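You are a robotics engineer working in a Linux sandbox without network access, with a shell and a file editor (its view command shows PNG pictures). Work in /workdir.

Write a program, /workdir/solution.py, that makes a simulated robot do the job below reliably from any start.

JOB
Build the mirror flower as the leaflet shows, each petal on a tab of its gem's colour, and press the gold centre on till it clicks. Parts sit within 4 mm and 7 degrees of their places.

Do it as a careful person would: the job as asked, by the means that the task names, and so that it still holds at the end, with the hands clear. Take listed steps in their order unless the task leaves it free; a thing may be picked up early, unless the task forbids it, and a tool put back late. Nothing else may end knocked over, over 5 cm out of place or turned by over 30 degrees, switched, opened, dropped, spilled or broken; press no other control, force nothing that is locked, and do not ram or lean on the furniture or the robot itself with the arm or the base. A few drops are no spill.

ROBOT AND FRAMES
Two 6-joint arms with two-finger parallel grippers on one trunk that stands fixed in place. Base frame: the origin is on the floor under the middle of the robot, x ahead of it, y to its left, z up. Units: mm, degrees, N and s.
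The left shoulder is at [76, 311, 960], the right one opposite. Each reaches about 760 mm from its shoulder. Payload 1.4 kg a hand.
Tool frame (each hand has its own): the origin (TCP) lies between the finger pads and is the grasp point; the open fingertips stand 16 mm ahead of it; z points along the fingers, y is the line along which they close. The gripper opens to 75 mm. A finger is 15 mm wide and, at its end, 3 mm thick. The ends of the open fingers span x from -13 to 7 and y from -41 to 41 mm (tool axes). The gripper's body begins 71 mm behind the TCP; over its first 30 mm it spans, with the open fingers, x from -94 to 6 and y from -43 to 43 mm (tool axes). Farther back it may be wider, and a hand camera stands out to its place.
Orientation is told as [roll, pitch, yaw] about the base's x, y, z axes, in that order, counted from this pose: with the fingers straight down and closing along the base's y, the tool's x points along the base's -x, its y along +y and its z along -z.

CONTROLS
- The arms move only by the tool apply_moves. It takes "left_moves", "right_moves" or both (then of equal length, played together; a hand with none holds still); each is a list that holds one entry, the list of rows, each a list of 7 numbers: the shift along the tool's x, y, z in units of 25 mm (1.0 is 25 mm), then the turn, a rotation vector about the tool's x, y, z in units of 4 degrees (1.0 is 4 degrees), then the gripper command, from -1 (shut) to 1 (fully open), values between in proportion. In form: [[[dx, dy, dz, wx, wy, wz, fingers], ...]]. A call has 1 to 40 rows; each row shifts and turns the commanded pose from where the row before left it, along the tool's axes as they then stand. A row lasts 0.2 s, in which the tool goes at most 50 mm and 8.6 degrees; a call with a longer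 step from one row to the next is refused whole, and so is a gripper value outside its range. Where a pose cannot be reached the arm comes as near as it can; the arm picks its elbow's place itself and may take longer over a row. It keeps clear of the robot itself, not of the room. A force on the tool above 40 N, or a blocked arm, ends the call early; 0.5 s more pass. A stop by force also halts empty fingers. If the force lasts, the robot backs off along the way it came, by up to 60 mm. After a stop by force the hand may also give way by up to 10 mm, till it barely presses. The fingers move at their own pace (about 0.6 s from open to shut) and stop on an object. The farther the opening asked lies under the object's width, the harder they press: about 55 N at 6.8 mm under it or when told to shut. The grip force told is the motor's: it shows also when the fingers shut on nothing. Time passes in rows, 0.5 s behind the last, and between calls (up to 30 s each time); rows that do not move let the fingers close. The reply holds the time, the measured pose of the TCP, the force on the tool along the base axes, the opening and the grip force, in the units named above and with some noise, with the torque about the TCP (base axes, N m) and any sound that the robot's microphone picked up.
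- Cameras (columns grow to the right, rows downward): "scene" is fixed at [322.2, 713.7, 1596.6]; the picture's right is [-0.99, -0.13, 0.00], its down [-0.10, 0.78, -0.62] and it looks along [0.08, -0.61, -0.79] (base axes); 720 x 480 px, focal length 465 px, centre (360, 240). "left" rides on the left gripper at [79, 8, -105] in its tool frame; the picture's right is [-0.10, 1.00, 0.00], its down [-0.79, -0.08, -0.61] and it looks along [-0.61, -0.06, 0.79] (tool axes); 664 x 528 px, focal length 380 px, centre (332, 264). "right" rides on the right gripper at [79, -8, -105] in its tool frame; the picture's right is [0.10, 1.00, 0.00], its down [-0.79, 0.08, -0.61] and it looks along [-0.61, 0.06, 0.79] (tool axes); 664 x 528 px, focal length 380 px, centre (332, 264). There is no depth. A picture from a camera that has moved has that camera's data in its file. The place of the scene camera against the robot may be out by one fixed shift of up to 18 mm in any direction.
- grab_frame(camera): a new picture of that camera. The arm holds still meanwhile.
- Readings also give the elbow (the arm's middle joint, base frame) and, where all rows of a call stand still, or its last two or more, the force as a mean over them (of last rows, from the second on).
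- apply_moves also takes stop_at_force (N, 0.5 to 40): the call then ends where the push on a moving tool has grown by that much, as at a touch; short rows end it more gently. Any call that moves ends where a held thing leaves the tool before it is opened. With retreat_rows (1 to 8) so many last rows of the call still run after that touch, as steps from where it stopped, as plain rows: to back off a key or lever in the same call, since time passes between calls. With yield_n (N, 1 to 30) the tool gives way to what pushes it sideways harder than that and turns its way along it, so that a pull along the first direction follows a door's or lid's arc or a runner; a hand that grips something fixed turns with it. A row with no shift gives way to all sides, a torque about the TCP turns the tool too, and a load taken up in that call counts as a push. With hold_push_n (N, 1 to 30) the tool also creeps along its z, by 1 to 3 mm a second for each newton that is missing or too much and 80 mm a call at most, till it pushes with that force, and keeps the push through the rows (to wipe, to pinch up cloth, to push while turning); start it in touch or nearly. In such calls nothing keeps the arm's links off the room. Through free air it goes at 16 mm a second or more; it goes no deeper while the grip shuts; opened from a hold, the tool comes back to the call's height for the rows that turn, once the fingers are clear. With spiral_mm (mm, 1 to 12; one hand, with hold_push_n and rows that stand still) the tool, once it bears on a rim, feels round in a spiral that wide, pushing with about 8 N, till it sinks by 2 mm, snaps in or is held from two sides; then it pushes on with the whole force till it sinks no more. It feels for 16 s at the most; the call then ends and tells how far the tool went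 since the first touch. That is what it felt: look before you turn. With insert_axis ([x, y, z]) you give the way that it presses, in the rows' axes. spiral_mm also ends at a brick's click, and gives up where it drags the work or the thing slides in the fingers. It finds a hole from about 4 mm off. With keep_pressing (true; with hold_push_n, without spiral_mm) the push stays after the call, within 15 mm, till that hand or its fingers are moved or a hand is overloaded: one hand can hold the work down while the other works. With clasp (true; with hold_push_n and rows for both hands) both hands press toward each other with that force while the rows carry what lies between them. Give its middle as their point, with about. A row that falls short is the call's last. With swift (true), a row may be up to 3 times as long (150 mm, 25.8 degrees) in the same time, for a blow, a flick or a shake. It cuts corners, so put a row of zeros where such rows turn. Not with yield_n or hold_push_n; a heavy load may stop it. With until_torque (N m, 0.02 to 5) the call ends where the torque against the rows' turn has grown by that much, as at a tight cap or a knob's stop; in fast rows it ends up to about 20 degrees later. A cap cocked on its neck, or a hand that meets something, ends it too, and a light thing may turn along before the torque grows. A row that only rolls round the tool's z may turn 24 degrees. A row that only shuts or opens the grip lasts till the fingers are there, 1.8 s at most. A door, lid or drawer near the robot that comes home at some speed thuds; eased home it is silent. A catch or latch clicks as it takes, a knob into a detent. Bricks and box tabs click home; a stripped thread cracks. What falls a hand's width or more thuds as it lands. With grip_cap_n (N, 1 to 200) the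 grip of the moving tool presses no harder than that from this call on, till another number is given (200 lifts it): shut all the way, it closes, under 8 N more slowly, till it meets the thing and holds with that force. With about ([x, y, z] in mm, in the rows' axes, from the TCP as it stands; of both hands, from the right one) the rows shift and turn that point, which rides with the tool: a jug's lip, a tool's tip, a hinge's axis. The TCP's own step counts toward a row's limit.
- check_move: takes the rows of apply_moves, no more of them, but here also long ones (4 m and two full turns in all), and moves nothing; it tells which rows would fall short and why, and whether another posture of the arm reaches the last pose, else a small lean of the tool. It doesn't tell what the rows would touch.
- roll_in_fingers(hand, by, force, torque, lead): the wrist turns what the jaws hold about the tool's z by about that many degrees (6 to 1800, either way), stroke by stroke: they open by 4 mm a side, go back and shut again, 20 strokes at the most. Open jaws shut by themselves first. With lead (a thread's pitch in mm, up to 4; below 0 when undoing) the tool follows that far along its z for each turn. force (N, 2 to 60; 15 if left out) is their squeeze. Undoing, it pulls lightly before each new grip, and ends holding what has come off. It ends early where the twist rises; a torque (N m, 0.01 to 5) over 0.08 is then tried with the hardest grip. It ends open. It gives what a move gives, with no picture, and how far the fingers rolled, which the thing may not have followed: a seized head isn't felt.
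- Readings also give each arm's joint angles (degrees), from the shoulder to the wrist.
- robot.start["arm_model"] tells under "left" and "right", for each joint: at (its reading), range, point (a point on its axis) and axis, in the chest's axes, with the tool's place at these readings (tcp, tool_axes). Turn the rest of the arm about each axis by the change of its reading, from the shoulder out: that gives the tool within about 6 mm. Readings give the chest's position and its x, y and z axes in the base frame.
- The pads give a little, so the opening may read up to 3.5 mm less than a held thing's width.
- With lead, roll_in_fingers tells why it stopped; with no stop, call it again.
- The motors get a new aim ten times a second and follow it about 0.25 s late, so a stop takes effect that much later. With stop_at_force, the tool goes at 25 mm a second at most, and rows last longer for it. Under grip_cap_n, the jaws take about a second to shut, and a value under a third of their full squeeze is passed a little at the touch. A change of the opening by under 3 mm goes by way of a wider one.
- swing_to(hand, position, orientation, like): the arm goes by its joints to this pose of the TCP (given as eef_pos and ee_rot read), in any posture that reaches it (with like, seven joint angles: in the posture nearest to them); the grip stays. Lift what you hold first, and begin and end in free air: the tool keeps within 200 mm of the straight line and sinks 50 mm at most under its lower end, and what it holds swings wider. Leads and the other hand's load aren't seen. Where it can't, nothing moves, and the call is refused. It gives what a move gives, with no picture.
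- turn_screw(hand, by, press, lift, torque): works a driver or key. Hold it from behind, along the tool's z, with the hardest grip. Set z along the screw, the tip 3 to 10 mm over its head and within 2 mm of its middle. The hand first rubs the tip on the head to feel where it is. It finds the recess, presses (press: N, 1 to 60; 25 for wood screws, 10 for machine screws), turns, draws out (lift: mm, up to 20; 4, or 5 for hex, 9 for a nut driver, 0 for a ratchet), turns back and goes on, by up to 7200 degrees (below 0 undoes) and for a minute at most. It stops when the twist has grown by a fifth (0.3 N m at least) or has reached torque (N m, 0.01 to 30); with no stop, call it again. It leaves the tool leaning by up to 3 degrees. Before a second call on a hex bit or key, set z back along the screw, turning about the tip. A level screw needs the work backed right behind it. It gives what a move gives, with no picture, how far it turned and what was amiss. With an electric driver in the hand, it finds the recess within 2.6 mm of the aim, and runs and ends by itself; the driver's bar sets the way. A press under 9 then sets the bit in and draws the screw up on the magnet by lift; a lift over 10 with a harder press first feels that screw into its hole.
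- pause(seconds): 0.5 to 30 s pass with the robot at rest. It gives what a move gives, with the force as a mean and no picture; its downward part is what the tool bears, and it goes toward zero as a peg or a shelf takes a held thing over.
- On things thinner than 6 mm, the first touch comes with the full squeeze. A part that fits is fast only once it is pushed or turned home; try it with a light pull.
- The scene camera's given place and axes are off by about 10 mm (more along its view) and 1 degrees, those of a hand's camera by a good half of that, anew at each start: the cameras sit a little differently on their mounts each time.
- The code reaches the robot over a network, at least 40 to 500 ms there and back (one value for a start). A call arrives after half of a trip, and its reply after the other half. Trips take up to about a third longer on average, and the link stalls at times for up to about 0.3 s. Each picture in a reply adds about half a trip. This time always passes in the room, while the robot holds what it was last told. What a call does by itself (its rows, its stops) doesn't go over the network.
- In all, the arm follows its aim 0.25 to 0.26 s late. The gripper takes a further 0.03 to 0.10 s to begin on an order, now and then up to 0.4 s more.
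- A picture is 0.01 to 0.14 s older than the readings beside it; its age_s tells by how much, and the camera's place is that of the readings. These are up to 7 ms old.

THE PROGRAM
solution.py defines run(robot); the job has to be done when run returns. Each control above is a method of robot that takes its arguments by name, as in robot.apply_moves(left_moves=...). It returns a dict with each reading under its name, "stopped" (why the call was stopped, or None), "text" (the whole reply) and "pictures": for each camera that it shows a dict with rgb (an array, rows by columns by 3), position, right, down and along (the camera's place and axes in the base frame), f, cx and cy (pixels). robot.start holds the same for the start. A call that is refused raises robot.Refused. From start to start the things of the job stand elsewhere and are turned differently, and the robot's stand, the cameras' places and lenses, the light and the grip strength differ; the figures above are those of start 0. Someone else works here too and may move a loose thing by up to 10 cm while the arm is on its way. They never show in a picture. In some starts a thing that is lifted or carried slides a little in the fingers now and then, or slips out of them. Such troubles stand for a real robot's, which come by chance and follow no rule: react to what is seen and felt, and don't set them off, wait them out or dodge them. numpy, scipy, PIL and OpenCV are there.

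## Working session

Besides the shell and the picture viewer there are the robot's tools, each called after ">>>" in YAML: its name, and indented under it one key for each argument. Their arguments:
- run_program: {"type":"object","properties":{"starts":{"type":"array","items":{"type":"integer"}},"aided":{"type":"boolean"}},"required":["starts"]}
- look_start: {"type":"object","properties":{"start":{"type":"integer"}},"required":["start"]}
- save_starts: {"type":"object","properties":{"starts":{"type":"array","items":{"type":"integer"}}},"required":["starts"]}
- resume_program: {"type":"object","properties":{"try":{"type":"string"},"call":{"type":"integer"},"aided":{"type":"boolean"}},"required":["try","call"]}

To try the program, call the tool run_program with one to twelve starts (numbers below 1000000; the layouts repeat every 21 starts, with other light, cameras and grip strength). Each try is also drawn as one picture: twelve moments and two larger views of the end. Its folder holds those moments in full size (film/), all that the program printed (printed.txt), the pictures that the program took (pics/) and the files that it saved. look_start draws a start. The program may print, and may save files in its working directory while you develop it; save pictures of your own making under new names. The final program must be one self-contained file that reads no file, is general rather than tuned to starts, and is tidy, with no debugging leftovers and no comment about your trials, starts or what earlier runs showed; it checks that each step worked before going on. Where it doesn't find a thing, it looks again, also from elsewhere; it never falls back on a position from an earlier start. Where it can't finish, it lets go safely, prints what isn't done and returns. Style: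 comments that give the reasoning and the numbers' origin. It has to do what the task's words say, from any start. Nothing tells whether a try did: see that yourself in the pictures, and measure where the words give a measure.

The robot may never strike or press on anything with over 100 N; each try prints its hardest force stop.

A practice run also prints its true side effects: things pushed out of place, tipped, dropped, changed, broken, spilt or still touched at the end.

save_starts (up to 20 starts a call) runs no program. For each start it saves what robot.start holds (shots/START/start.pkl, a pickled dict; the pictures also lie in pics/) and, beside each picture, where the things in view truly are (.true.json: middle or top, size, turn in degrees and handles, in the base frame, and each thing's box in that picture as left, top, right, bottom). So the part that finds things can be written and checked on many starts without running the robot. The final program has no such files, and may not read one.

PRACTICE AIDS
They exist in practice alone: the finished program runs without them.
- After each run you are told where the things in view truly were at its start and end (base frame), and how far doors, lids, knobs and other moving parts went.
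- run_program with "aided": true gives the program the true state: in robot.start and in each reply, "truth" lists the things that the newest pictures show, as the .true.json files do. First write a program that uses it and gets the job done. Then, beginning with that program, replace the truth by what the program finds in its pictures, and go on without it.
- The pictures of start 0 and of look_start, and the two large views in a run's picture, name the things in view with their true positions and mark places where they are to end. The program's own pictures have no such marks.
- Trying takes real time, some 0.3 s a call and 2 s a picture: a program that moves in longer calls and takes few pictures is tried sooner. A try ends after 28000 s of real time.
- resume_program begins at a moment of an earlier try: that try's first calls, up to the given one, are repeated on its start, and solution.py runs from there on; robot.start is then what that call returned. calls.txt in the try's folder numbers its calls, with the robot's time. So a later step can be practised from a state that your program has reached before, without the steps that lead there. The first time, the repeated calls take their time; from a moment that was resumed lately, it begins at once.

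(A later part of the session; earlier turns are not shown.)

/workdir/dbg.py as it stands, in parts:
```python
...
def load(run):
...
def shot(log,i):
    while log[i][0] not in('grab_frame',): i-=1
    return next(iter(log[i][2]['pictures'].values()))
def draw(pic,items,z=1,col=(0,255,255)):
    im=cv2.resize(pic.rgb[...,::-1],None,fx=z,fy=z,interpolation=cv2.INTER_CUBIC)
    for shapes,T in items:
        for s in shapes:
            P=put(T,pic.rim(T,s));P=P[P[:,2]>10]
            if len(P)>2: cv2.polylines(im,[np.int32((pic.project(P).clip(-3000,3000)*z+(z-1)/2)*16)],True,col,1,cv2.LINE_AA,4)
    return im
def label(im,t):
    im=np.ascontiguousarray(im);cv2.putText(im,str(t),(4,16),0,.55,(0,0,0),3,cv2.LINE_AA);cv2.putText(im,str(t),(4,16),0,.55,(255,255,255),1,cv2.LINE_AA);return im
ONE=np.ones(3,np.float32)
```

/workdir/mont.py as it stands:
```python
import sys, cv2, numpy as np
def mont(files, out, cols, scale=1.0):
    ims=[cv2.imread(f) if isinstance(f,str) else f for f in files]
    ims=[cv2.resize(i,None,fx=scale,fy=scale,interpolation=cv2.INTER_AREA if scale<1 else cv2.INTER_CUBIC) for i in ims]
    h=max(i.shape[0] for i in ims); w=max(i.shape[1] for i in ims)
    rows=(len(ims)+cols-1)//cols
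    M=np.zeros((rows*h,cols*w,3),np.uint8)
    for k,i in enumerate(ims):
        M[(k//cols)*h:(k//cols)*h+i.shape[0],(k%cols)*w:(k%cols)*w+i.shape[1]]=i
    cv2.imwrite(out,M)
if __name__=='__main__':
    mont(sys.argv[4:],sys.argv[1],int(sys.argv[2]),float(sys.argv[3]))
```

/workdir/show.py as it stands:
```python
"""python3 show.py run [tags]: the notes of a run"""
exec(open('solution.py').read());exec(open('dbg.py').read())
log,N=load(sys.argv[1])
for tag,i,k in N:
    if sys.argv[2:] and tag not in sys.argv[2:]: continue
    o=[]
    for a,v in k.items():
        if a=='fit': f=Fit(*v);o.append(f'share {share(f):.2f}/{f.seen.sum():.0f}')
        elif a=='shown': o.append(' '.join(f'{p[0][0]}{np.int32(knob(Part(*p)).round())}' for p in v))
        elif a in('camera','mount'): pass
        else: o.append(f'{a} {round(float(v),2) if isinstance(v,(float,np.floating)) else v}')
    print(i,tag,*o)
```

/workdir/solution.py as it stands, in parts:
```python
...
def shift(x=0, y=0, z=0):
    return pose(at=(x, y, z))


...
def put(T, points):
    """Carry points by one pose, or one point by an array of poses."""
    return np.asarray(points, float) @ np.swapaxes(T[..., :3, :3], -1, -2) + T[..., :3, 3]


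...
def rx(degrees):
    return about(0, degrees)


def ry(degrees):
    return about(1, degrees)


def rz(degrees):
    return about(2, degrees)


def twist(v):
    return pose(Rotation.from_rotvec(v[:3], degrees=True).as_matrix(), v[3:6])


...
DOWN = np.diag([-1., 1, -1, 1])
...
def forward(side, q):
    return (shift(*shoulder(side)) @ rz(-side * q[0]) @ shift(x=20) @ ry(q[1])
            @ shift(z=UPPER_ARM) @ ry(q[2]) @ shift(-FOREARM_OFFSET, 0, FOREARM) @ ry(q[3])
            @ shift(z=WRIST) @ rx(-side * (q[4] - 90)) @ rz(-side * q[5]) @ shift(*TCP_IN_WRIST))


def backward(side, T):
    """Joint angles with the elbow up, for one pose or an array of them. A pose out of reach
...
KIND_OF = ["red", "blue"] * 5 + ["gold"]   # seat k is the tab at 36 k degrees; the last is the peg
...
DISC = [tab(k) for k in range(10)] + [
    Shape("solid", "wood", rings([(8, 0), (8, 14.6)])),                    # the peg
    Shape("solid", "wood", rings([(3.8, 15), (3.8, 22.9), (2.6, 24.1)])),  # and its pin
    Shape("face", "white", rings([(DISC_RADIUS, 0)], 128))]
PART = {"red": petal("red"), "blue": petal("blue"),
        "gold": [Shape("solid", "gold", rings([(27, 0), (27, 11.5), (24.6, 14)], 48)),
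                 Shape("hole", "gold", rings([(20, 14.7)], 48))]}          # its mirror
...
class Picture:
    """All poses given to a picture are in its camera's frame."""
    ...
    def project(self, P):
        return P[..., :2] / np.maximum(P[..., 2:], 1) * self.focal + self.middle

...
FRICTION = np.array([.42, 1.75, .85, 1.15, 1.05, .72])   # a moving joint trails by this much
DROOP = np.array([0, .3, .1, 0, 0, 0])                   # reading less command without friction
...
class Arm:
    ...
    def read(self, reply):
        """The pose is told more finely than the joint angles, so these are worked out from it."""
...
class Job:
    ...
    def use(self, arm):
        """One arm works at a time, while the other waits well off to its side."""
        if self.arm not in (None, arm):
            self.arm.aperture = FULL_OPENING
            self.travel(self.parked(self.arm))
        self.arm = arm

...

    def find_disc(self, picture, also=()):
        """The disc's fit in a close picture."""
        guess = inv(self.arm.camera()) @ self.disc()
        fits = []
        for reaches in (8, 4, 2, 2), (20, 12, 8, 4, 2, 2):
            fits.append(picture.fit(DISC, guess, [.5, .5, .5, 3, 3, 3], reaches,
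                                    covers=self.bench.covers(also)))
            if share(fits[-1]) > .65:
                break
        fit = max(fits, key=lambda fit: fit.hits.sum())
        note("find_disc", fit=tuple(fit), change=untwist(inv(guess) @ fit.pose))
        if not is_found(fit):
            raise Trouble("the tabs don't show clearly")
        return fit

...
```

View /workdir/v/t.png

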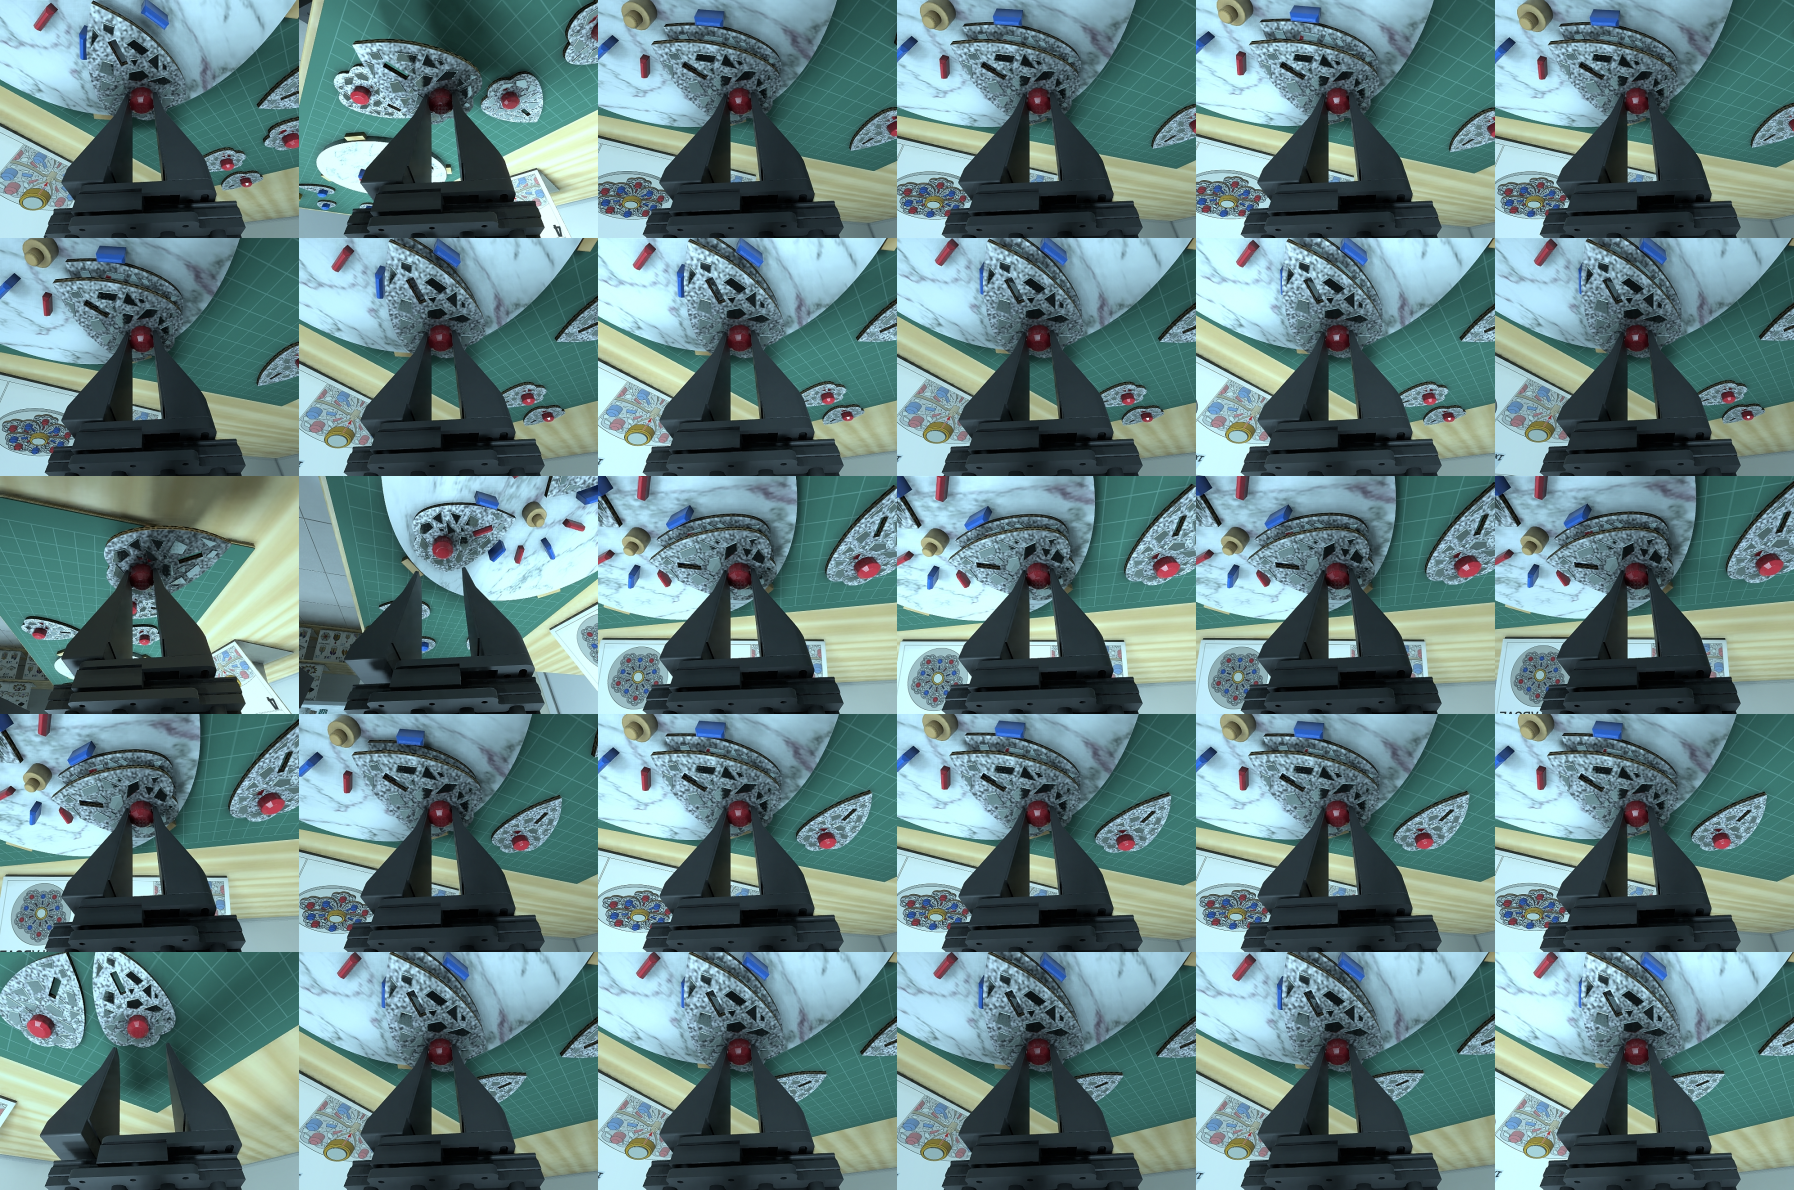

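```bash
cd /workdir; python3 show.py 009_start5 | awk '$1>=132 && $1<=160 || $1>=703 && $1<=730' | cut -c1-160; cat > t1.py <<'E'
exec(open('solution.py').read());exec(open('dbg.py').read())
log,N=load('009_start5')
ims=[]
for i in (107,313,360,316):
    p=Picture(shot(log,i),ONE)
    items=[]
    for tag,j,k in N:
        if j==i and tag=='held': items.append((PART[k['kind']],k['fit'][0]));c=put(k['fit'][0],(55,0,6))
        if j==i and tag=='seated': items.append((PART[KIND_OF[k['k']]],k['fit'][0]));c=put(k['fit'][0],(55,0,6))
        if j==i and tag=='find_disc': items.append((DISC,k['fit'][0]))
    u,v=p.project(c)*3
    ims.append(label(cv2.getRectSubPix(draw(p,items,3),(990,640),(float(u),float(v))),i))
mont(ims,'v/t.png',2)
E
python3 t1.py
```

```text
132 find_disc share 0.88/523 change [-0.14  0.02  0.   -1.31 -0.75  0.66]
132 seated k 6 share 0.56/264 off [ 0.55  0.07  0.12  0.31 -0.3   0.77] tab 0.95 knob 0.81
132 carry text left red [597.03 267.21 763.05] -> 0 turn -15 lean 30
134 look r[599 269 764]
137 down miss [ 0.06 -0.37 -0.06  2.95 -0.75 -0.33]
140 held kind red share 0.86/229 change [ 0.38  0.11  0.29 -1.    0.34 -0.44]
142 held kind red share 0.71/227 change [-0.2   0.03 -0.07  0.1  -0.08 -0.13]
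142 find_disc share 0.89/389 change [-0.02 -0.07  0.06 -1.26 -1.    0.3 ]
142 poise miss [-0.4  -0.79 -0.03  1.01 -2.69 -9.98]
146 held kind red share 0.73/226 change [0.01 0.52 0.15 0.12 0.05 0.06]
146 find_disc share 0.84/442 change [-0.09 -0.11  0.19 -0.92 -0.79  0.52]
146 poise miss [ 0.12 -0.39 -0.01  0.63  0.6   1.16]
148 held kind red share 0.45/227 change [-1.05  0.41 -0.7   0.04 -0.37 -0.2 ]
158 look r[579 249 766] r[644 452 765]
158 carry text left red [579.26 248.66 765.93] -> 0 turn -45 lean 30
160 look r[580 249 765] b[ 604 -138  763] b[ 571 -210  766]
703 carry text right blue [ 688.46 -291.74  760.43] -> None turn -15 lean 40
705 look b[ 690 -286  759]
710 down miss [ 0.19  0.02  0.01  8.57  0.51 -1.59]
717 look r[529 -47 782] b[ 694 -287  758]
717 carry text right blue [ 693.75 -286.93  758.21] -> None turn 15 lean 45
719 look b[ 695 -289  758]
721 down miss [-0.37 -0.62  0.03  1.32 -0.91  0.56]
724 held kind blue share 0.70/173 change [ 1.11  0.23  0.69  1.15  0.19 -1.03]
729 carry text left blue [404.36 209.33 765.54] -> 3 turn -45 lean 0
```

View /workdir/v/t.png

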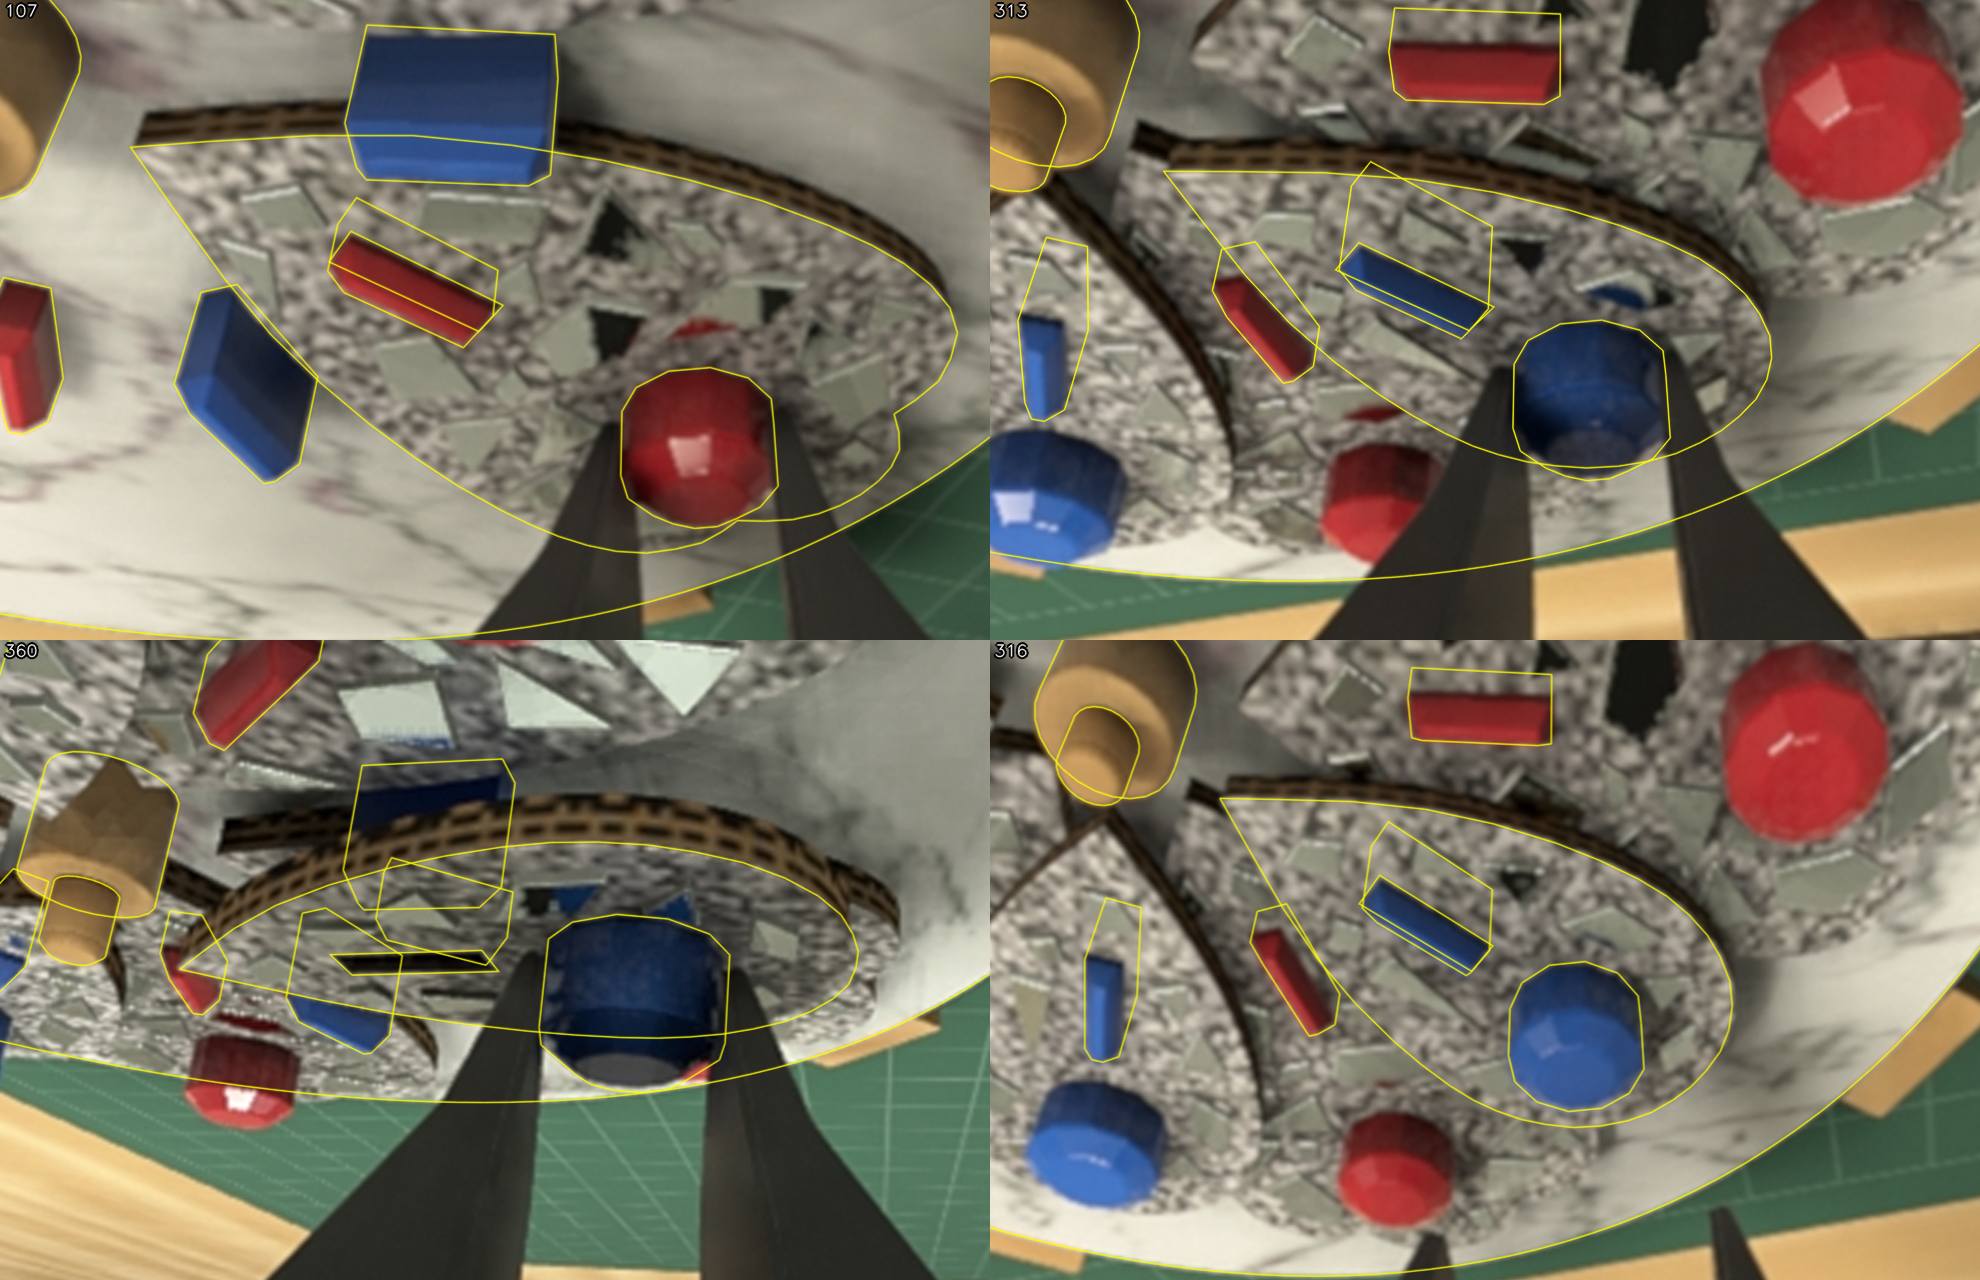

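```bash
cd /workdir; cat > t3.py <<'E'
exec(open('solution.py').read());exec(open('dbg.py').read())
def trace(log,name):
    """q and command after each call"""
    side=1 if name=='left' else -1;a=Arm.__new__(Arm);a.name=name;a.side=side;a.snapped=False
    out={};T=None
    for i,(n,kw,o) in enumerate(log):
        if n=='swing_to' and kw['hand']==name:
            r,p,y=kw['orientation'];T=shift(*kw['position'])@rz(y)@ry(p)@rx(r)@DOWN
        if n=='apply_moves' and name+'_moves' in kw:
            cs=[]
            for row in kw[name+'_moves'][0]: T=T@twist(np.r_[np.array(row[3:6])*4,np.array(row[:3])*25]);cs.append(backward(side,T))
            a.read(o);out[i]=(a.q.copy(),np.array(cs))
    return out
if __name__=='__main__':
    log,N=load(sys.argv[1]);name=sys.argv[2];side=1 if name=='left' else -1
    tr=trace(log,name)
    for i in range(int(sys.argv[3]),int(sys.argv[4])+1):
        if i in tr: q,c=tr[i];print(i,len(c),'q',q,'q-c',q-c[-1],'tcp',forward(side,q)[:3,3],log[i][2][name+'_width'])
        else: print(i,log[i][0])
E
python3 t3.py 009_start5 right 704 712;python3 t3.py 009_start4 left 77 98; cat > t4.py <<'E'
exec(open('t3.py').read().split("if __name__")[0])
D=[]
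for run in('009_start4','009_start5'):
    log,N=load(run)
    for name in('left','right'):
        tr=trace(log,name);ks=sorted(tr)
        for a,b in zip(ks,ks[1:]):
            q0,c0=tr[a];q1,c=tr[b]
            if len(c)==4 and np.allclose(c[0],c[1],atol=1e-3) and not np.allclose(c[0],c[2],atol=1e-3):
                for j in range(6):
                    if abs(c[0,j]-c[2,j])>1e-2:
                        way=np.sign(c[0,j]-c[2,j]);want=(c[2,j]-.5*FRICTION[j]*way-(q0[j]-DROOP[j]))
                        D.append((j,want,q1[j]-q0[j],q0[j]-c0[-1,j]))
                    else: D.append((j,0,q1[j]-q0[j],q0[j]-c0[-1,j]))
D=np.array(D);pickle.dump(D,open('nudges.pkl','wb'))
import matplotlib;matplotlib.use('Agg');import matplotlib.pyplot as plt
f,ax=plt.subplots(2,3,figsize=(15,9))
for j in range(6):
    d=D[D[:,0]==j];a=ax.flat[j];a.scatter(d[:,1],d[:,2],c=d[:,3]/FRICTION[j],cmap='coolwarm',s=14);a.plot([-1,1],[-1,1]);a.set_title(j+1);a.grid()
plt.tight_layout();plt.savefig('v/t.png',dpi=90)
E
python3 t4.py
```

```text
704 27 q [ 0.58 71.84 34.6  38.18 88.58 -1.16] q-c [-0.44  1.33  0.56  1.6  -1.02 -0.72] tcp [ 686.  -290.4  809.1] 39.9
705 grab_frame
706 13 q [ 1.71 78.32 24.97 43.48 92.33  4.61] q-c [-0.42 -2.73  2.97 -2.29 -1.04 -0.82] tcp [ 685.6 -284.5  790.5] 39.9
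707 7 q [ 1.75 79.85 25.82 39.99 92.45  4.74] q-c [-0.38 -0.5   1.8   0.18 -0.92 -0.68] tcp [ 691.1 -284.2  774.9] 39.9
708 5 q [ 1.8 76.9 25.5 39.4 92.5  4.4] q-c [-0.33 -0.58  1.48 -0.41 -0.86  0.23] tcp [ 703.22 -283.67  809.86] 39.9
709 5 q [ 1.77 79.08 22.   41.48 92.47  3.87] q-c [-0.36 -0.07 -2.02  0.17 -0.9   0.13] tcp [ 702.2 -284.3  804.3] 39.9
710 11 q [ 1.54 80.05 25.16 41.95 92.31  4.65] q-c [ 0.04 -3.25  2.17 -2.28  0.28 -0.77] tcp [ 685.5 -286.3  773.5] 39.9
711 3 q [ 1.56 79.72 25.75 41.49 92.29  4.74] q-c [ 0.05 -3.59  2.77 -2.74  0.26 -0.69] tcp [ 686.  -286.   774.2] 0.1
712 7 q [ 1.6 80.8 18.6 52.  92.3  4.8] q-c [ 0.15  3.57 -3.4   0.71  0.3  -0.58] tcp [ 668.5  -286.    789.41] 0.1
77 18 q [ 35.38  61.35  52.64  39.44 101.36  29.93] q-c [-0.26 -1.67 -0.16  1.1   0.8   0.85] tcp [534.3 -23.1 808.9] 19.3
78 grab_frame
79 9 q [ 35.    61.57  54.8   35.79 102.65  29.72] q-c [ 0.35 -0.99 -1.22  1.56 -0.68  0.69] tcp [541.4 -18.6 799.6] 19.3
80 4 q [ 35.01  61.56  54.9   35.69 102.03  29.84] q-c [ 0.37 -1.01 -1.12  1.46  0.21 -0.55] tcp [540.3 -20.3 799.2] 19.3
81 4 q [ 34.99  61.53  54.97  35.73 102.43  30.17] q-c [ 0.34 -1.03 -1.05  1.5  -0.39 -0.33] tcp [540.7 -19.1 799.1] 19.3
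82 4 q [ 34.96  61.5   55.1   35.6  101.85  30.51] q-c [ 0.31 -1.06 -0.92  1.37  0.06 -0.31] tcp [539.9 -20.5 798.7] 19.3
83 4 q [ 34.97  61.49  55.13  35.64 102.52  30.51] q-c [ 0.32 -1.07 -0.89  1.41 -0.13 -0.32] tcp [540.7 -18.8 798.8] 19.3
84 4 q [ 34.94  61.52  55.23  35.52 101.79  30.69] q-c [ 0.29 -1.04 -0.79  1.3   0.09 -0.33] tcp [539.6 -20.4 797.9] 19.3
85 grab_frame
86 4 q [ 34.95  61.61  55.14  35.55 102.83  30.67] q-c [ 0.3  -0.95 -0.88  1.33 -0.04 -0.36] tcp [541.2 -18.  797.7] 19.3
87 4 q [ 34.89  61.48  55.1   35.6  101.94  30.09] q-c [ 0.24  1.32 -0.92  1.37  0.12  0.45] tcp [540.5 -19.4 798.9] 19.3
88 4 q [ 34.9   61.28  55.48  35.34 101.94  29.82] q-c [ 0.26  1.25 -0.54  1.11  0.13  0.31] tcp [540.2 -19.2 799.1] 19.3
89 7 q [ 34.87  61.27  55.44  35.38 102.5   30.81] q-c [ 0.22  1.24 -0.58  1.15 -0.94 -0.73] tcp [541.3 -18.3 799.5] 19.3
90 4 q [ 34.87  61.19  56.    34.91 101.92  30.84] q-c [ 0.22  1.16 -0.02  0.68  0.25 -0.7 ] tcp [539.8 -19.4 797.7] 19.3
91 grab_frame
92 4 q [ 34.82  61.06  55.94  34.9  102.53  30.45] q-c [ 0.17  1.46 -0.08  0.68 -0.21  0.41] tcp [541.6 -17.6 799.4] 19.3
93 4 q [ 34.83  61.08  55.82  35.04 101.69  30.86] q-c [ 0.18  1.49 -0.2   0.82  0.07 -0.36] tcp [540.2 -20.  799.5] 19.3
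94 4 q [ 34.84  60.97  56.05  34.85 102.55  30.81] q-c [ 0.2   1.37  0.03  0.63 -0.09 -0.41] tcp [541.4 -17.9 799.7] 19.3
95 4 q [ 34.83  60.99  55.95  34.9  101.98  31.16] q-c [ 0.18  1.4  -0.07  0.68  0.28 -0.18] tcp [540.8 -19.6 799.9] 19.3
96 grab_frame
97 12 q [ 34.84  61.37  56.53  33.95 101.99  31.17] q-c [ 0.19 -2.61 -1.09  2.03  0.29 -0.17] tcp [540.6 -19.6 794.3] 19.3
98 grab_frameTraceback (most recent call last):
  File "/workdir/t4.py", line 16, in <module>
    import matplotlib;matplotlib.use('Agg');import matplotlib.pyplot as plt
    ^^^^^^^^^^^^^^^^^
ModuleNotFoundError: No module named 'matplotlib'
```

View /workdir/v/t.png

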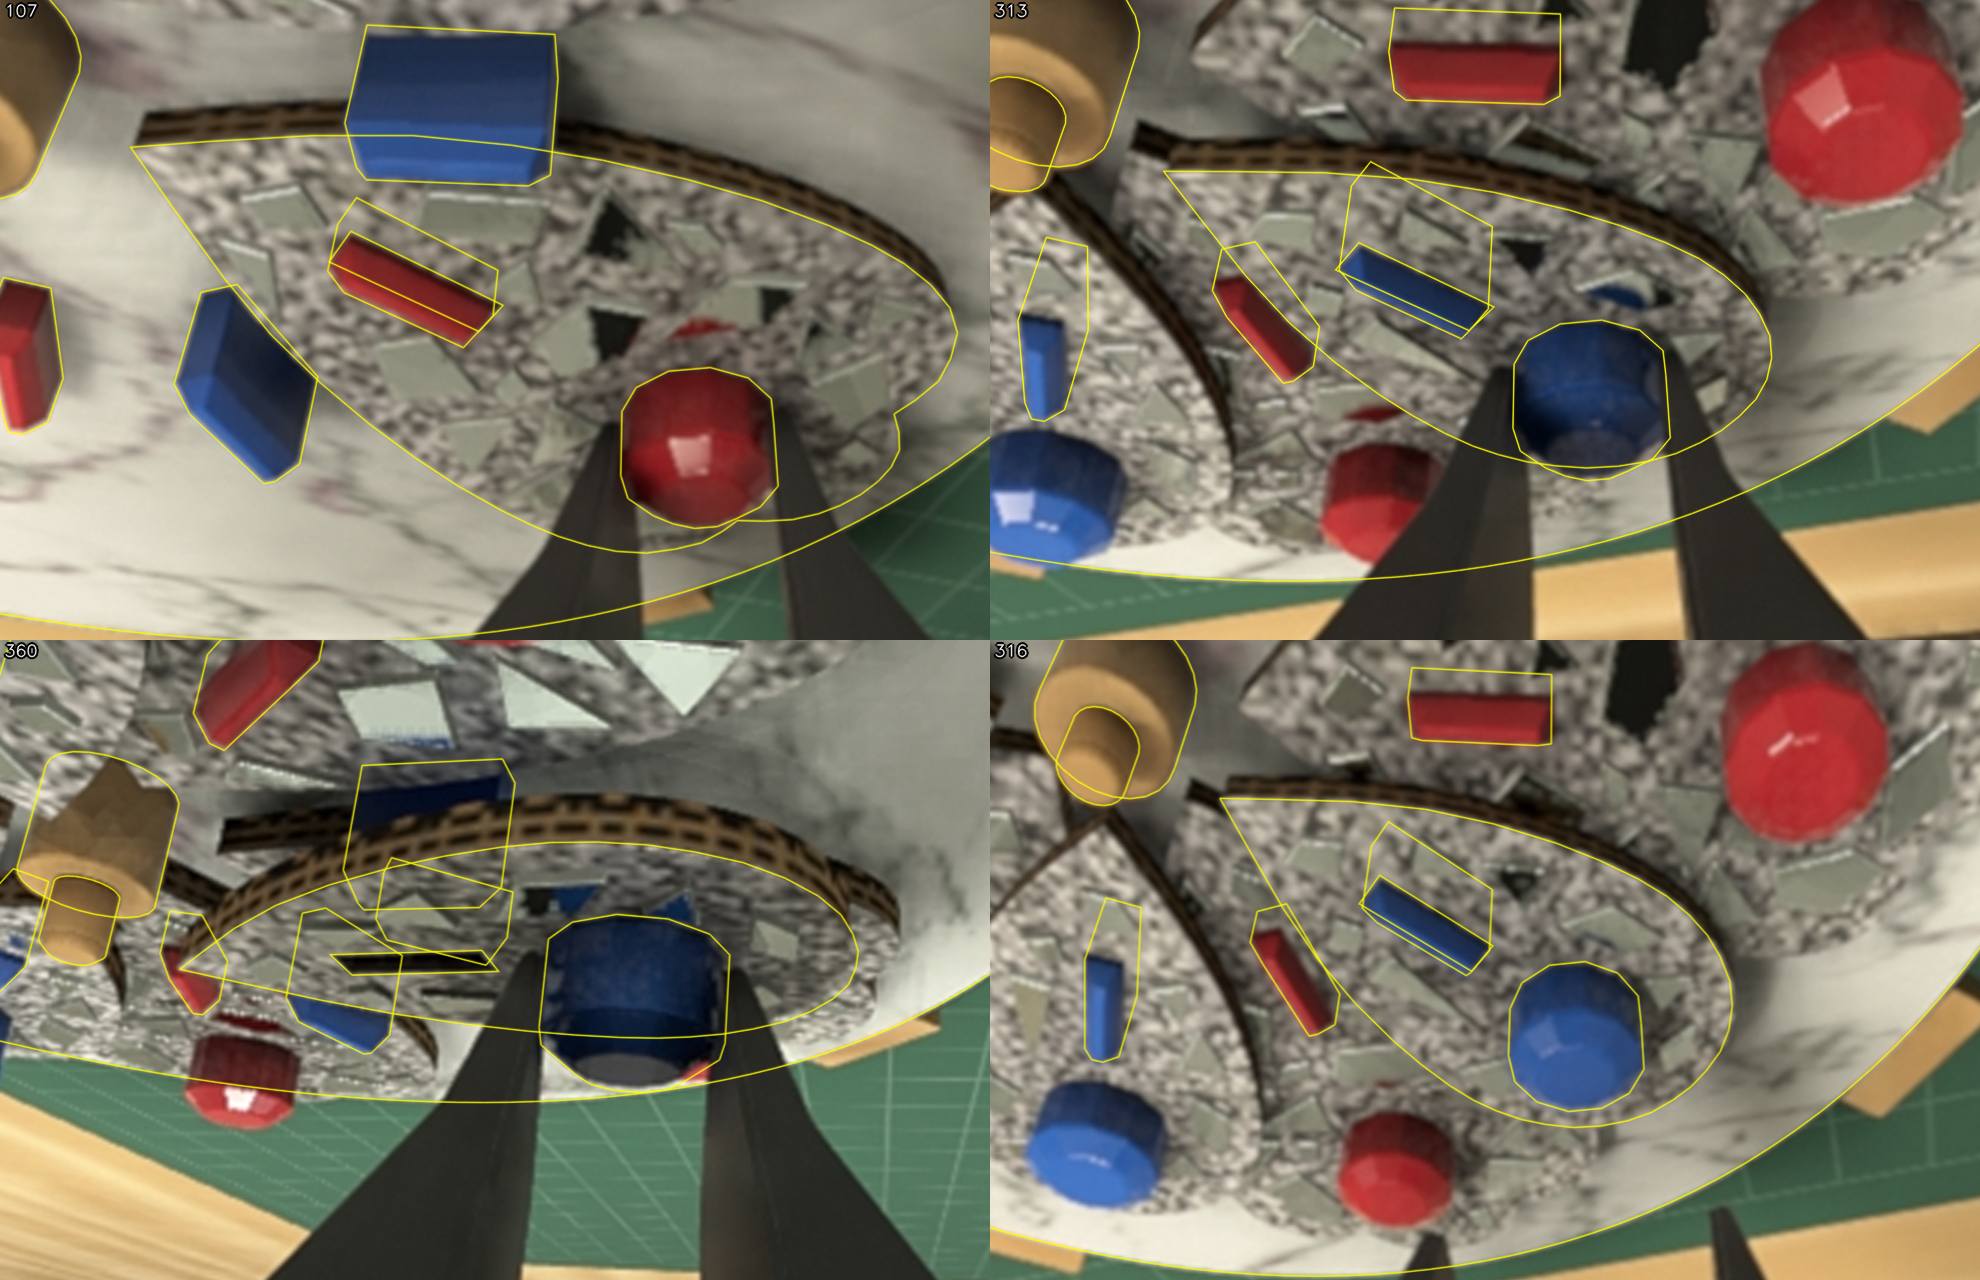

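```bash
cd /workdir; cat > t4.py <<'E'
exec(open('t3.py').read().split("if __name__")[0])
ALL=[]
for run in sys.argv[1:]:
    log,N=load(run)
    for name in('left','right'):
        tr=trace(log,name);ks=sorted(tr);D=[];M=[]
        for a,b in zip(ks,ks[1:]):
            q0,c0=tr[a];q1,c=tr[b]
            if len(c)==4 and np.allclose(c[0],c[1],atol=1e-3) and not np.allclose(c[0],c[2],atol=1e-3):
                for j in range(6):
                    if abs(c[0,j]-c[2,j])>1e-2:
                        way=np.sign(c[0,j]-c[2,j]);D.append((j,way,(c[0,j]-(q0[j]-DROOP[j]))*way,(q1[j]-q0[j])*way,(c[2,j]-.5*FRICTION[j]*way-(q0[j]-DROOP[j]))*way))
            elif len(c)>12 and q1[2]>35 and forward(1,q1)[2,3]>795:
                d=c[-1]-c[-8];d2=c[-4]-c[-6]
                for j in range(6):
                    if abs(d[j])>.8 and d[j]*d2[j]>0: M.append((j,np.sign(d[j]),q1[j]-c[-1,j]))
        D=np.array(D);M=np.array(M);print(run,name)
        for j in range(6):
            m=M[M[:,0]==j];up,dn=m[m[:,1]>0,2],m[m[:,1]<0,2]
            d=D[D[:,0]==j] if len(D) else np.zeros((0,5))
            s=f' j{j+1} fric {(np.median(dn)-np.median(up))/2:.2f} (nom {FRICTION[j]}) droop {(np.median(dn)+np.median(up))/2:.2f} sd {up.std():.2f} {dn.std():.2f} n {len(up)},{len(dn)}'
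            if len(d)>2:
                for w in(1,-1):
                    e=d[d[:,1]==w]
                    if len(e): s+=f' | way {w}: n {len(e)} want {e[:,4].mean():.2f} got {e[:,3].mean():.2f} sd {(e[:,3]-e[:,4]).std():.2f}'
            print(s)
        ALL.append(D)
D=np.vstack([d for d in ALL if len(d)])
for j in range(6):
    d=D[D[:,0]==j];print(j+1,len(d),np.polyfit(d[:,2],d[:,3],1) if len(d)>3 else '')
E
python3 t4.py 009_start4 009_start5 2>/dev/null
```

```text
009_start4 left
 j1 fric 0.44 (nom 0.42) droop 0.02 sd 0.09 0.13 n 5,7
 j2 fric 1.71 (nom 1.75) droop 0.11 sd 0.35 0.44 n 11,8 | way 1: n 8 want 0.42 got 0.40 sd 0.25 | way -1: n 8 want 0.34 got 0.41 sd 0.31
 j3 fric 0.92 (nom 0.85) droop 0.07 sd 0.52 0.27 n 16,3
 j4 fric 1.24 (nom 1.15) droop 0.09 sd 0.14 0.43 n 5,13 | way 1: n 2 want 1.05 got 1.38 sd 0.27 | way -1: n 10 want 0.57 got 0.53 sd 0.25
 j5 fric 0.76 (nom 1.05) droop 0.03 sd 0.17 0.05 n 2,2 | way 1: n 23 want 0.38 got 0.71 sd 0.10 | way -1: n 23 want 0.38 got 0.76 sd 0.09
 j6 fric 0.86 (nom 0.72) droop 0.09 sd 0.21 0.11 n 6,9 | way 1: n 17 want 0.33 got 0.36 sd 0.11 | way -1: n 18 want 0.40 got 0.46 sd 0.12
009_start4 right
 j1 fric 0.44 (nom 0.42) droop -0.03 sd 0.14 0.13 n 4,8
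 j2 fric 1.63 (nom 1.75) droop -0.21 sd 0.35 0.42 n 7,9
 j3 fric 1.04 (nom 0.85) droop 0.52 sd 0.52 0.72 n 9,6
 j4 fric 1.10 (nom 1.15) droop -0.13 sd 0.27 0.38 n 9,7 | way 1: n 2 want 0.56 got 1.21 sd 0.14 | way -1: n 3 want 0.44 got 0.51 sd 0.10
 j5 fric 1.07 (nom 1.05) droop -0.04 sd 0.05 0.14 n 3,3 | way 1: n 1 want 0.20 got 0.41 sd 0.00 | way -1: n 2 want 0.29 got 0.31 sd 0.01
 j6 fric 0.82 (nom 0.72) droop -0.09 sd 0.15 0.24 n 8,4 | way 1: n 2 want 0.28 got 0.23 sd 0.05 | way -1: n 2 want 0.27 got 0.37 sd 0.06
009_start5 left
 j1 fric 0.50 (nom 0.42) droop 0.04 sd 0.04 0.21 n 3,18
 j2 fric 1.70 (nom 1.75) droop 0.35 sd 0.35 0.61 n 21,19 | way 1: n 8 want 0.39 got 1.02 sd 0.37 | way -1: n 62 want 0.44 got 0.29 sd 0.31
 j3 fric 1.19 (nom 0.85) droop 0.07 sd 0.67 0.51 n 42,5
 j4 fric 1.52 (nom 1.15) droop -0.00 sd 0.31 0.38 n 7,28 | way 1: n 11 want 0.55 got 0.91 sd 0.36 | way -1: n 46 want 0.52 got 0.29 sd 0.33
 j5 fric 1.08 (nom 1.05) droop 0.05 sd 0.01 0.02 n 2,2 | way 1: n 46 want 0.27 got 0.50 sd 0.15 | way -1: n 51 want 0.29 got 0.42 sd 0.11
 j6 fric 0.64 (nom 0.72) droop 0.06 sd 0.22 0.20 n 14,20 | way 1: n 43 want 0.35 got 0.53 sd 0.12 | way -1: n 43 want 0.33 got 0.49 sd 0.12
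009_start5 right
 j1 fric 0.37 (nom 0.42) droop 0.04 sd 0.16 0.13 n 6,10
 j2 fric 1.38 (nom 1.75) droop 0.21 sd 0.34 0.36 n 13,11 | way 1: n 5 want 0.45 got 0.98 sd 0.31 | way -1: n 10 want 0.45 got 0.58 sd 0.28
 j3 fric 0.73 (nom 0.85) droop -0.04 sd 0.45 0.32 n 22,4
 j4 fric 1.20 (nom 1.15) droop -0.08 sd 0.25 0.35 n 9,16 | way 1: n 6 want 0.60 got 0.80 sd 0.15 | way -1: n 13 want 0.57 got 0.68 sd 0.39
 j5 fric 1.18 (nom 1.05) droop -0.08 sd 0.00 0.09 n 1,3 | way 1: n 15 want 0.33 got 0.45 sd 0.10 | way -1: n 16 want 0.37 got 0.42 sd 0.10
 j6 fric 0.70 (nom 0.72) droop 0.01 sd 0.16 0.18 n 8,11 | way 1: n 9 want 0.39 got 0.48 sd 0.12 | way -1: n 20 want 0.26 got 0.33 sd 0.08
1 1 
2 103 [ 1.1  -2.64]
3 0 
4 93 [ 0.95 -1.59]
5 177 [ 0.79 -0.87]
6 154 [ 0.79 -0.63]
```

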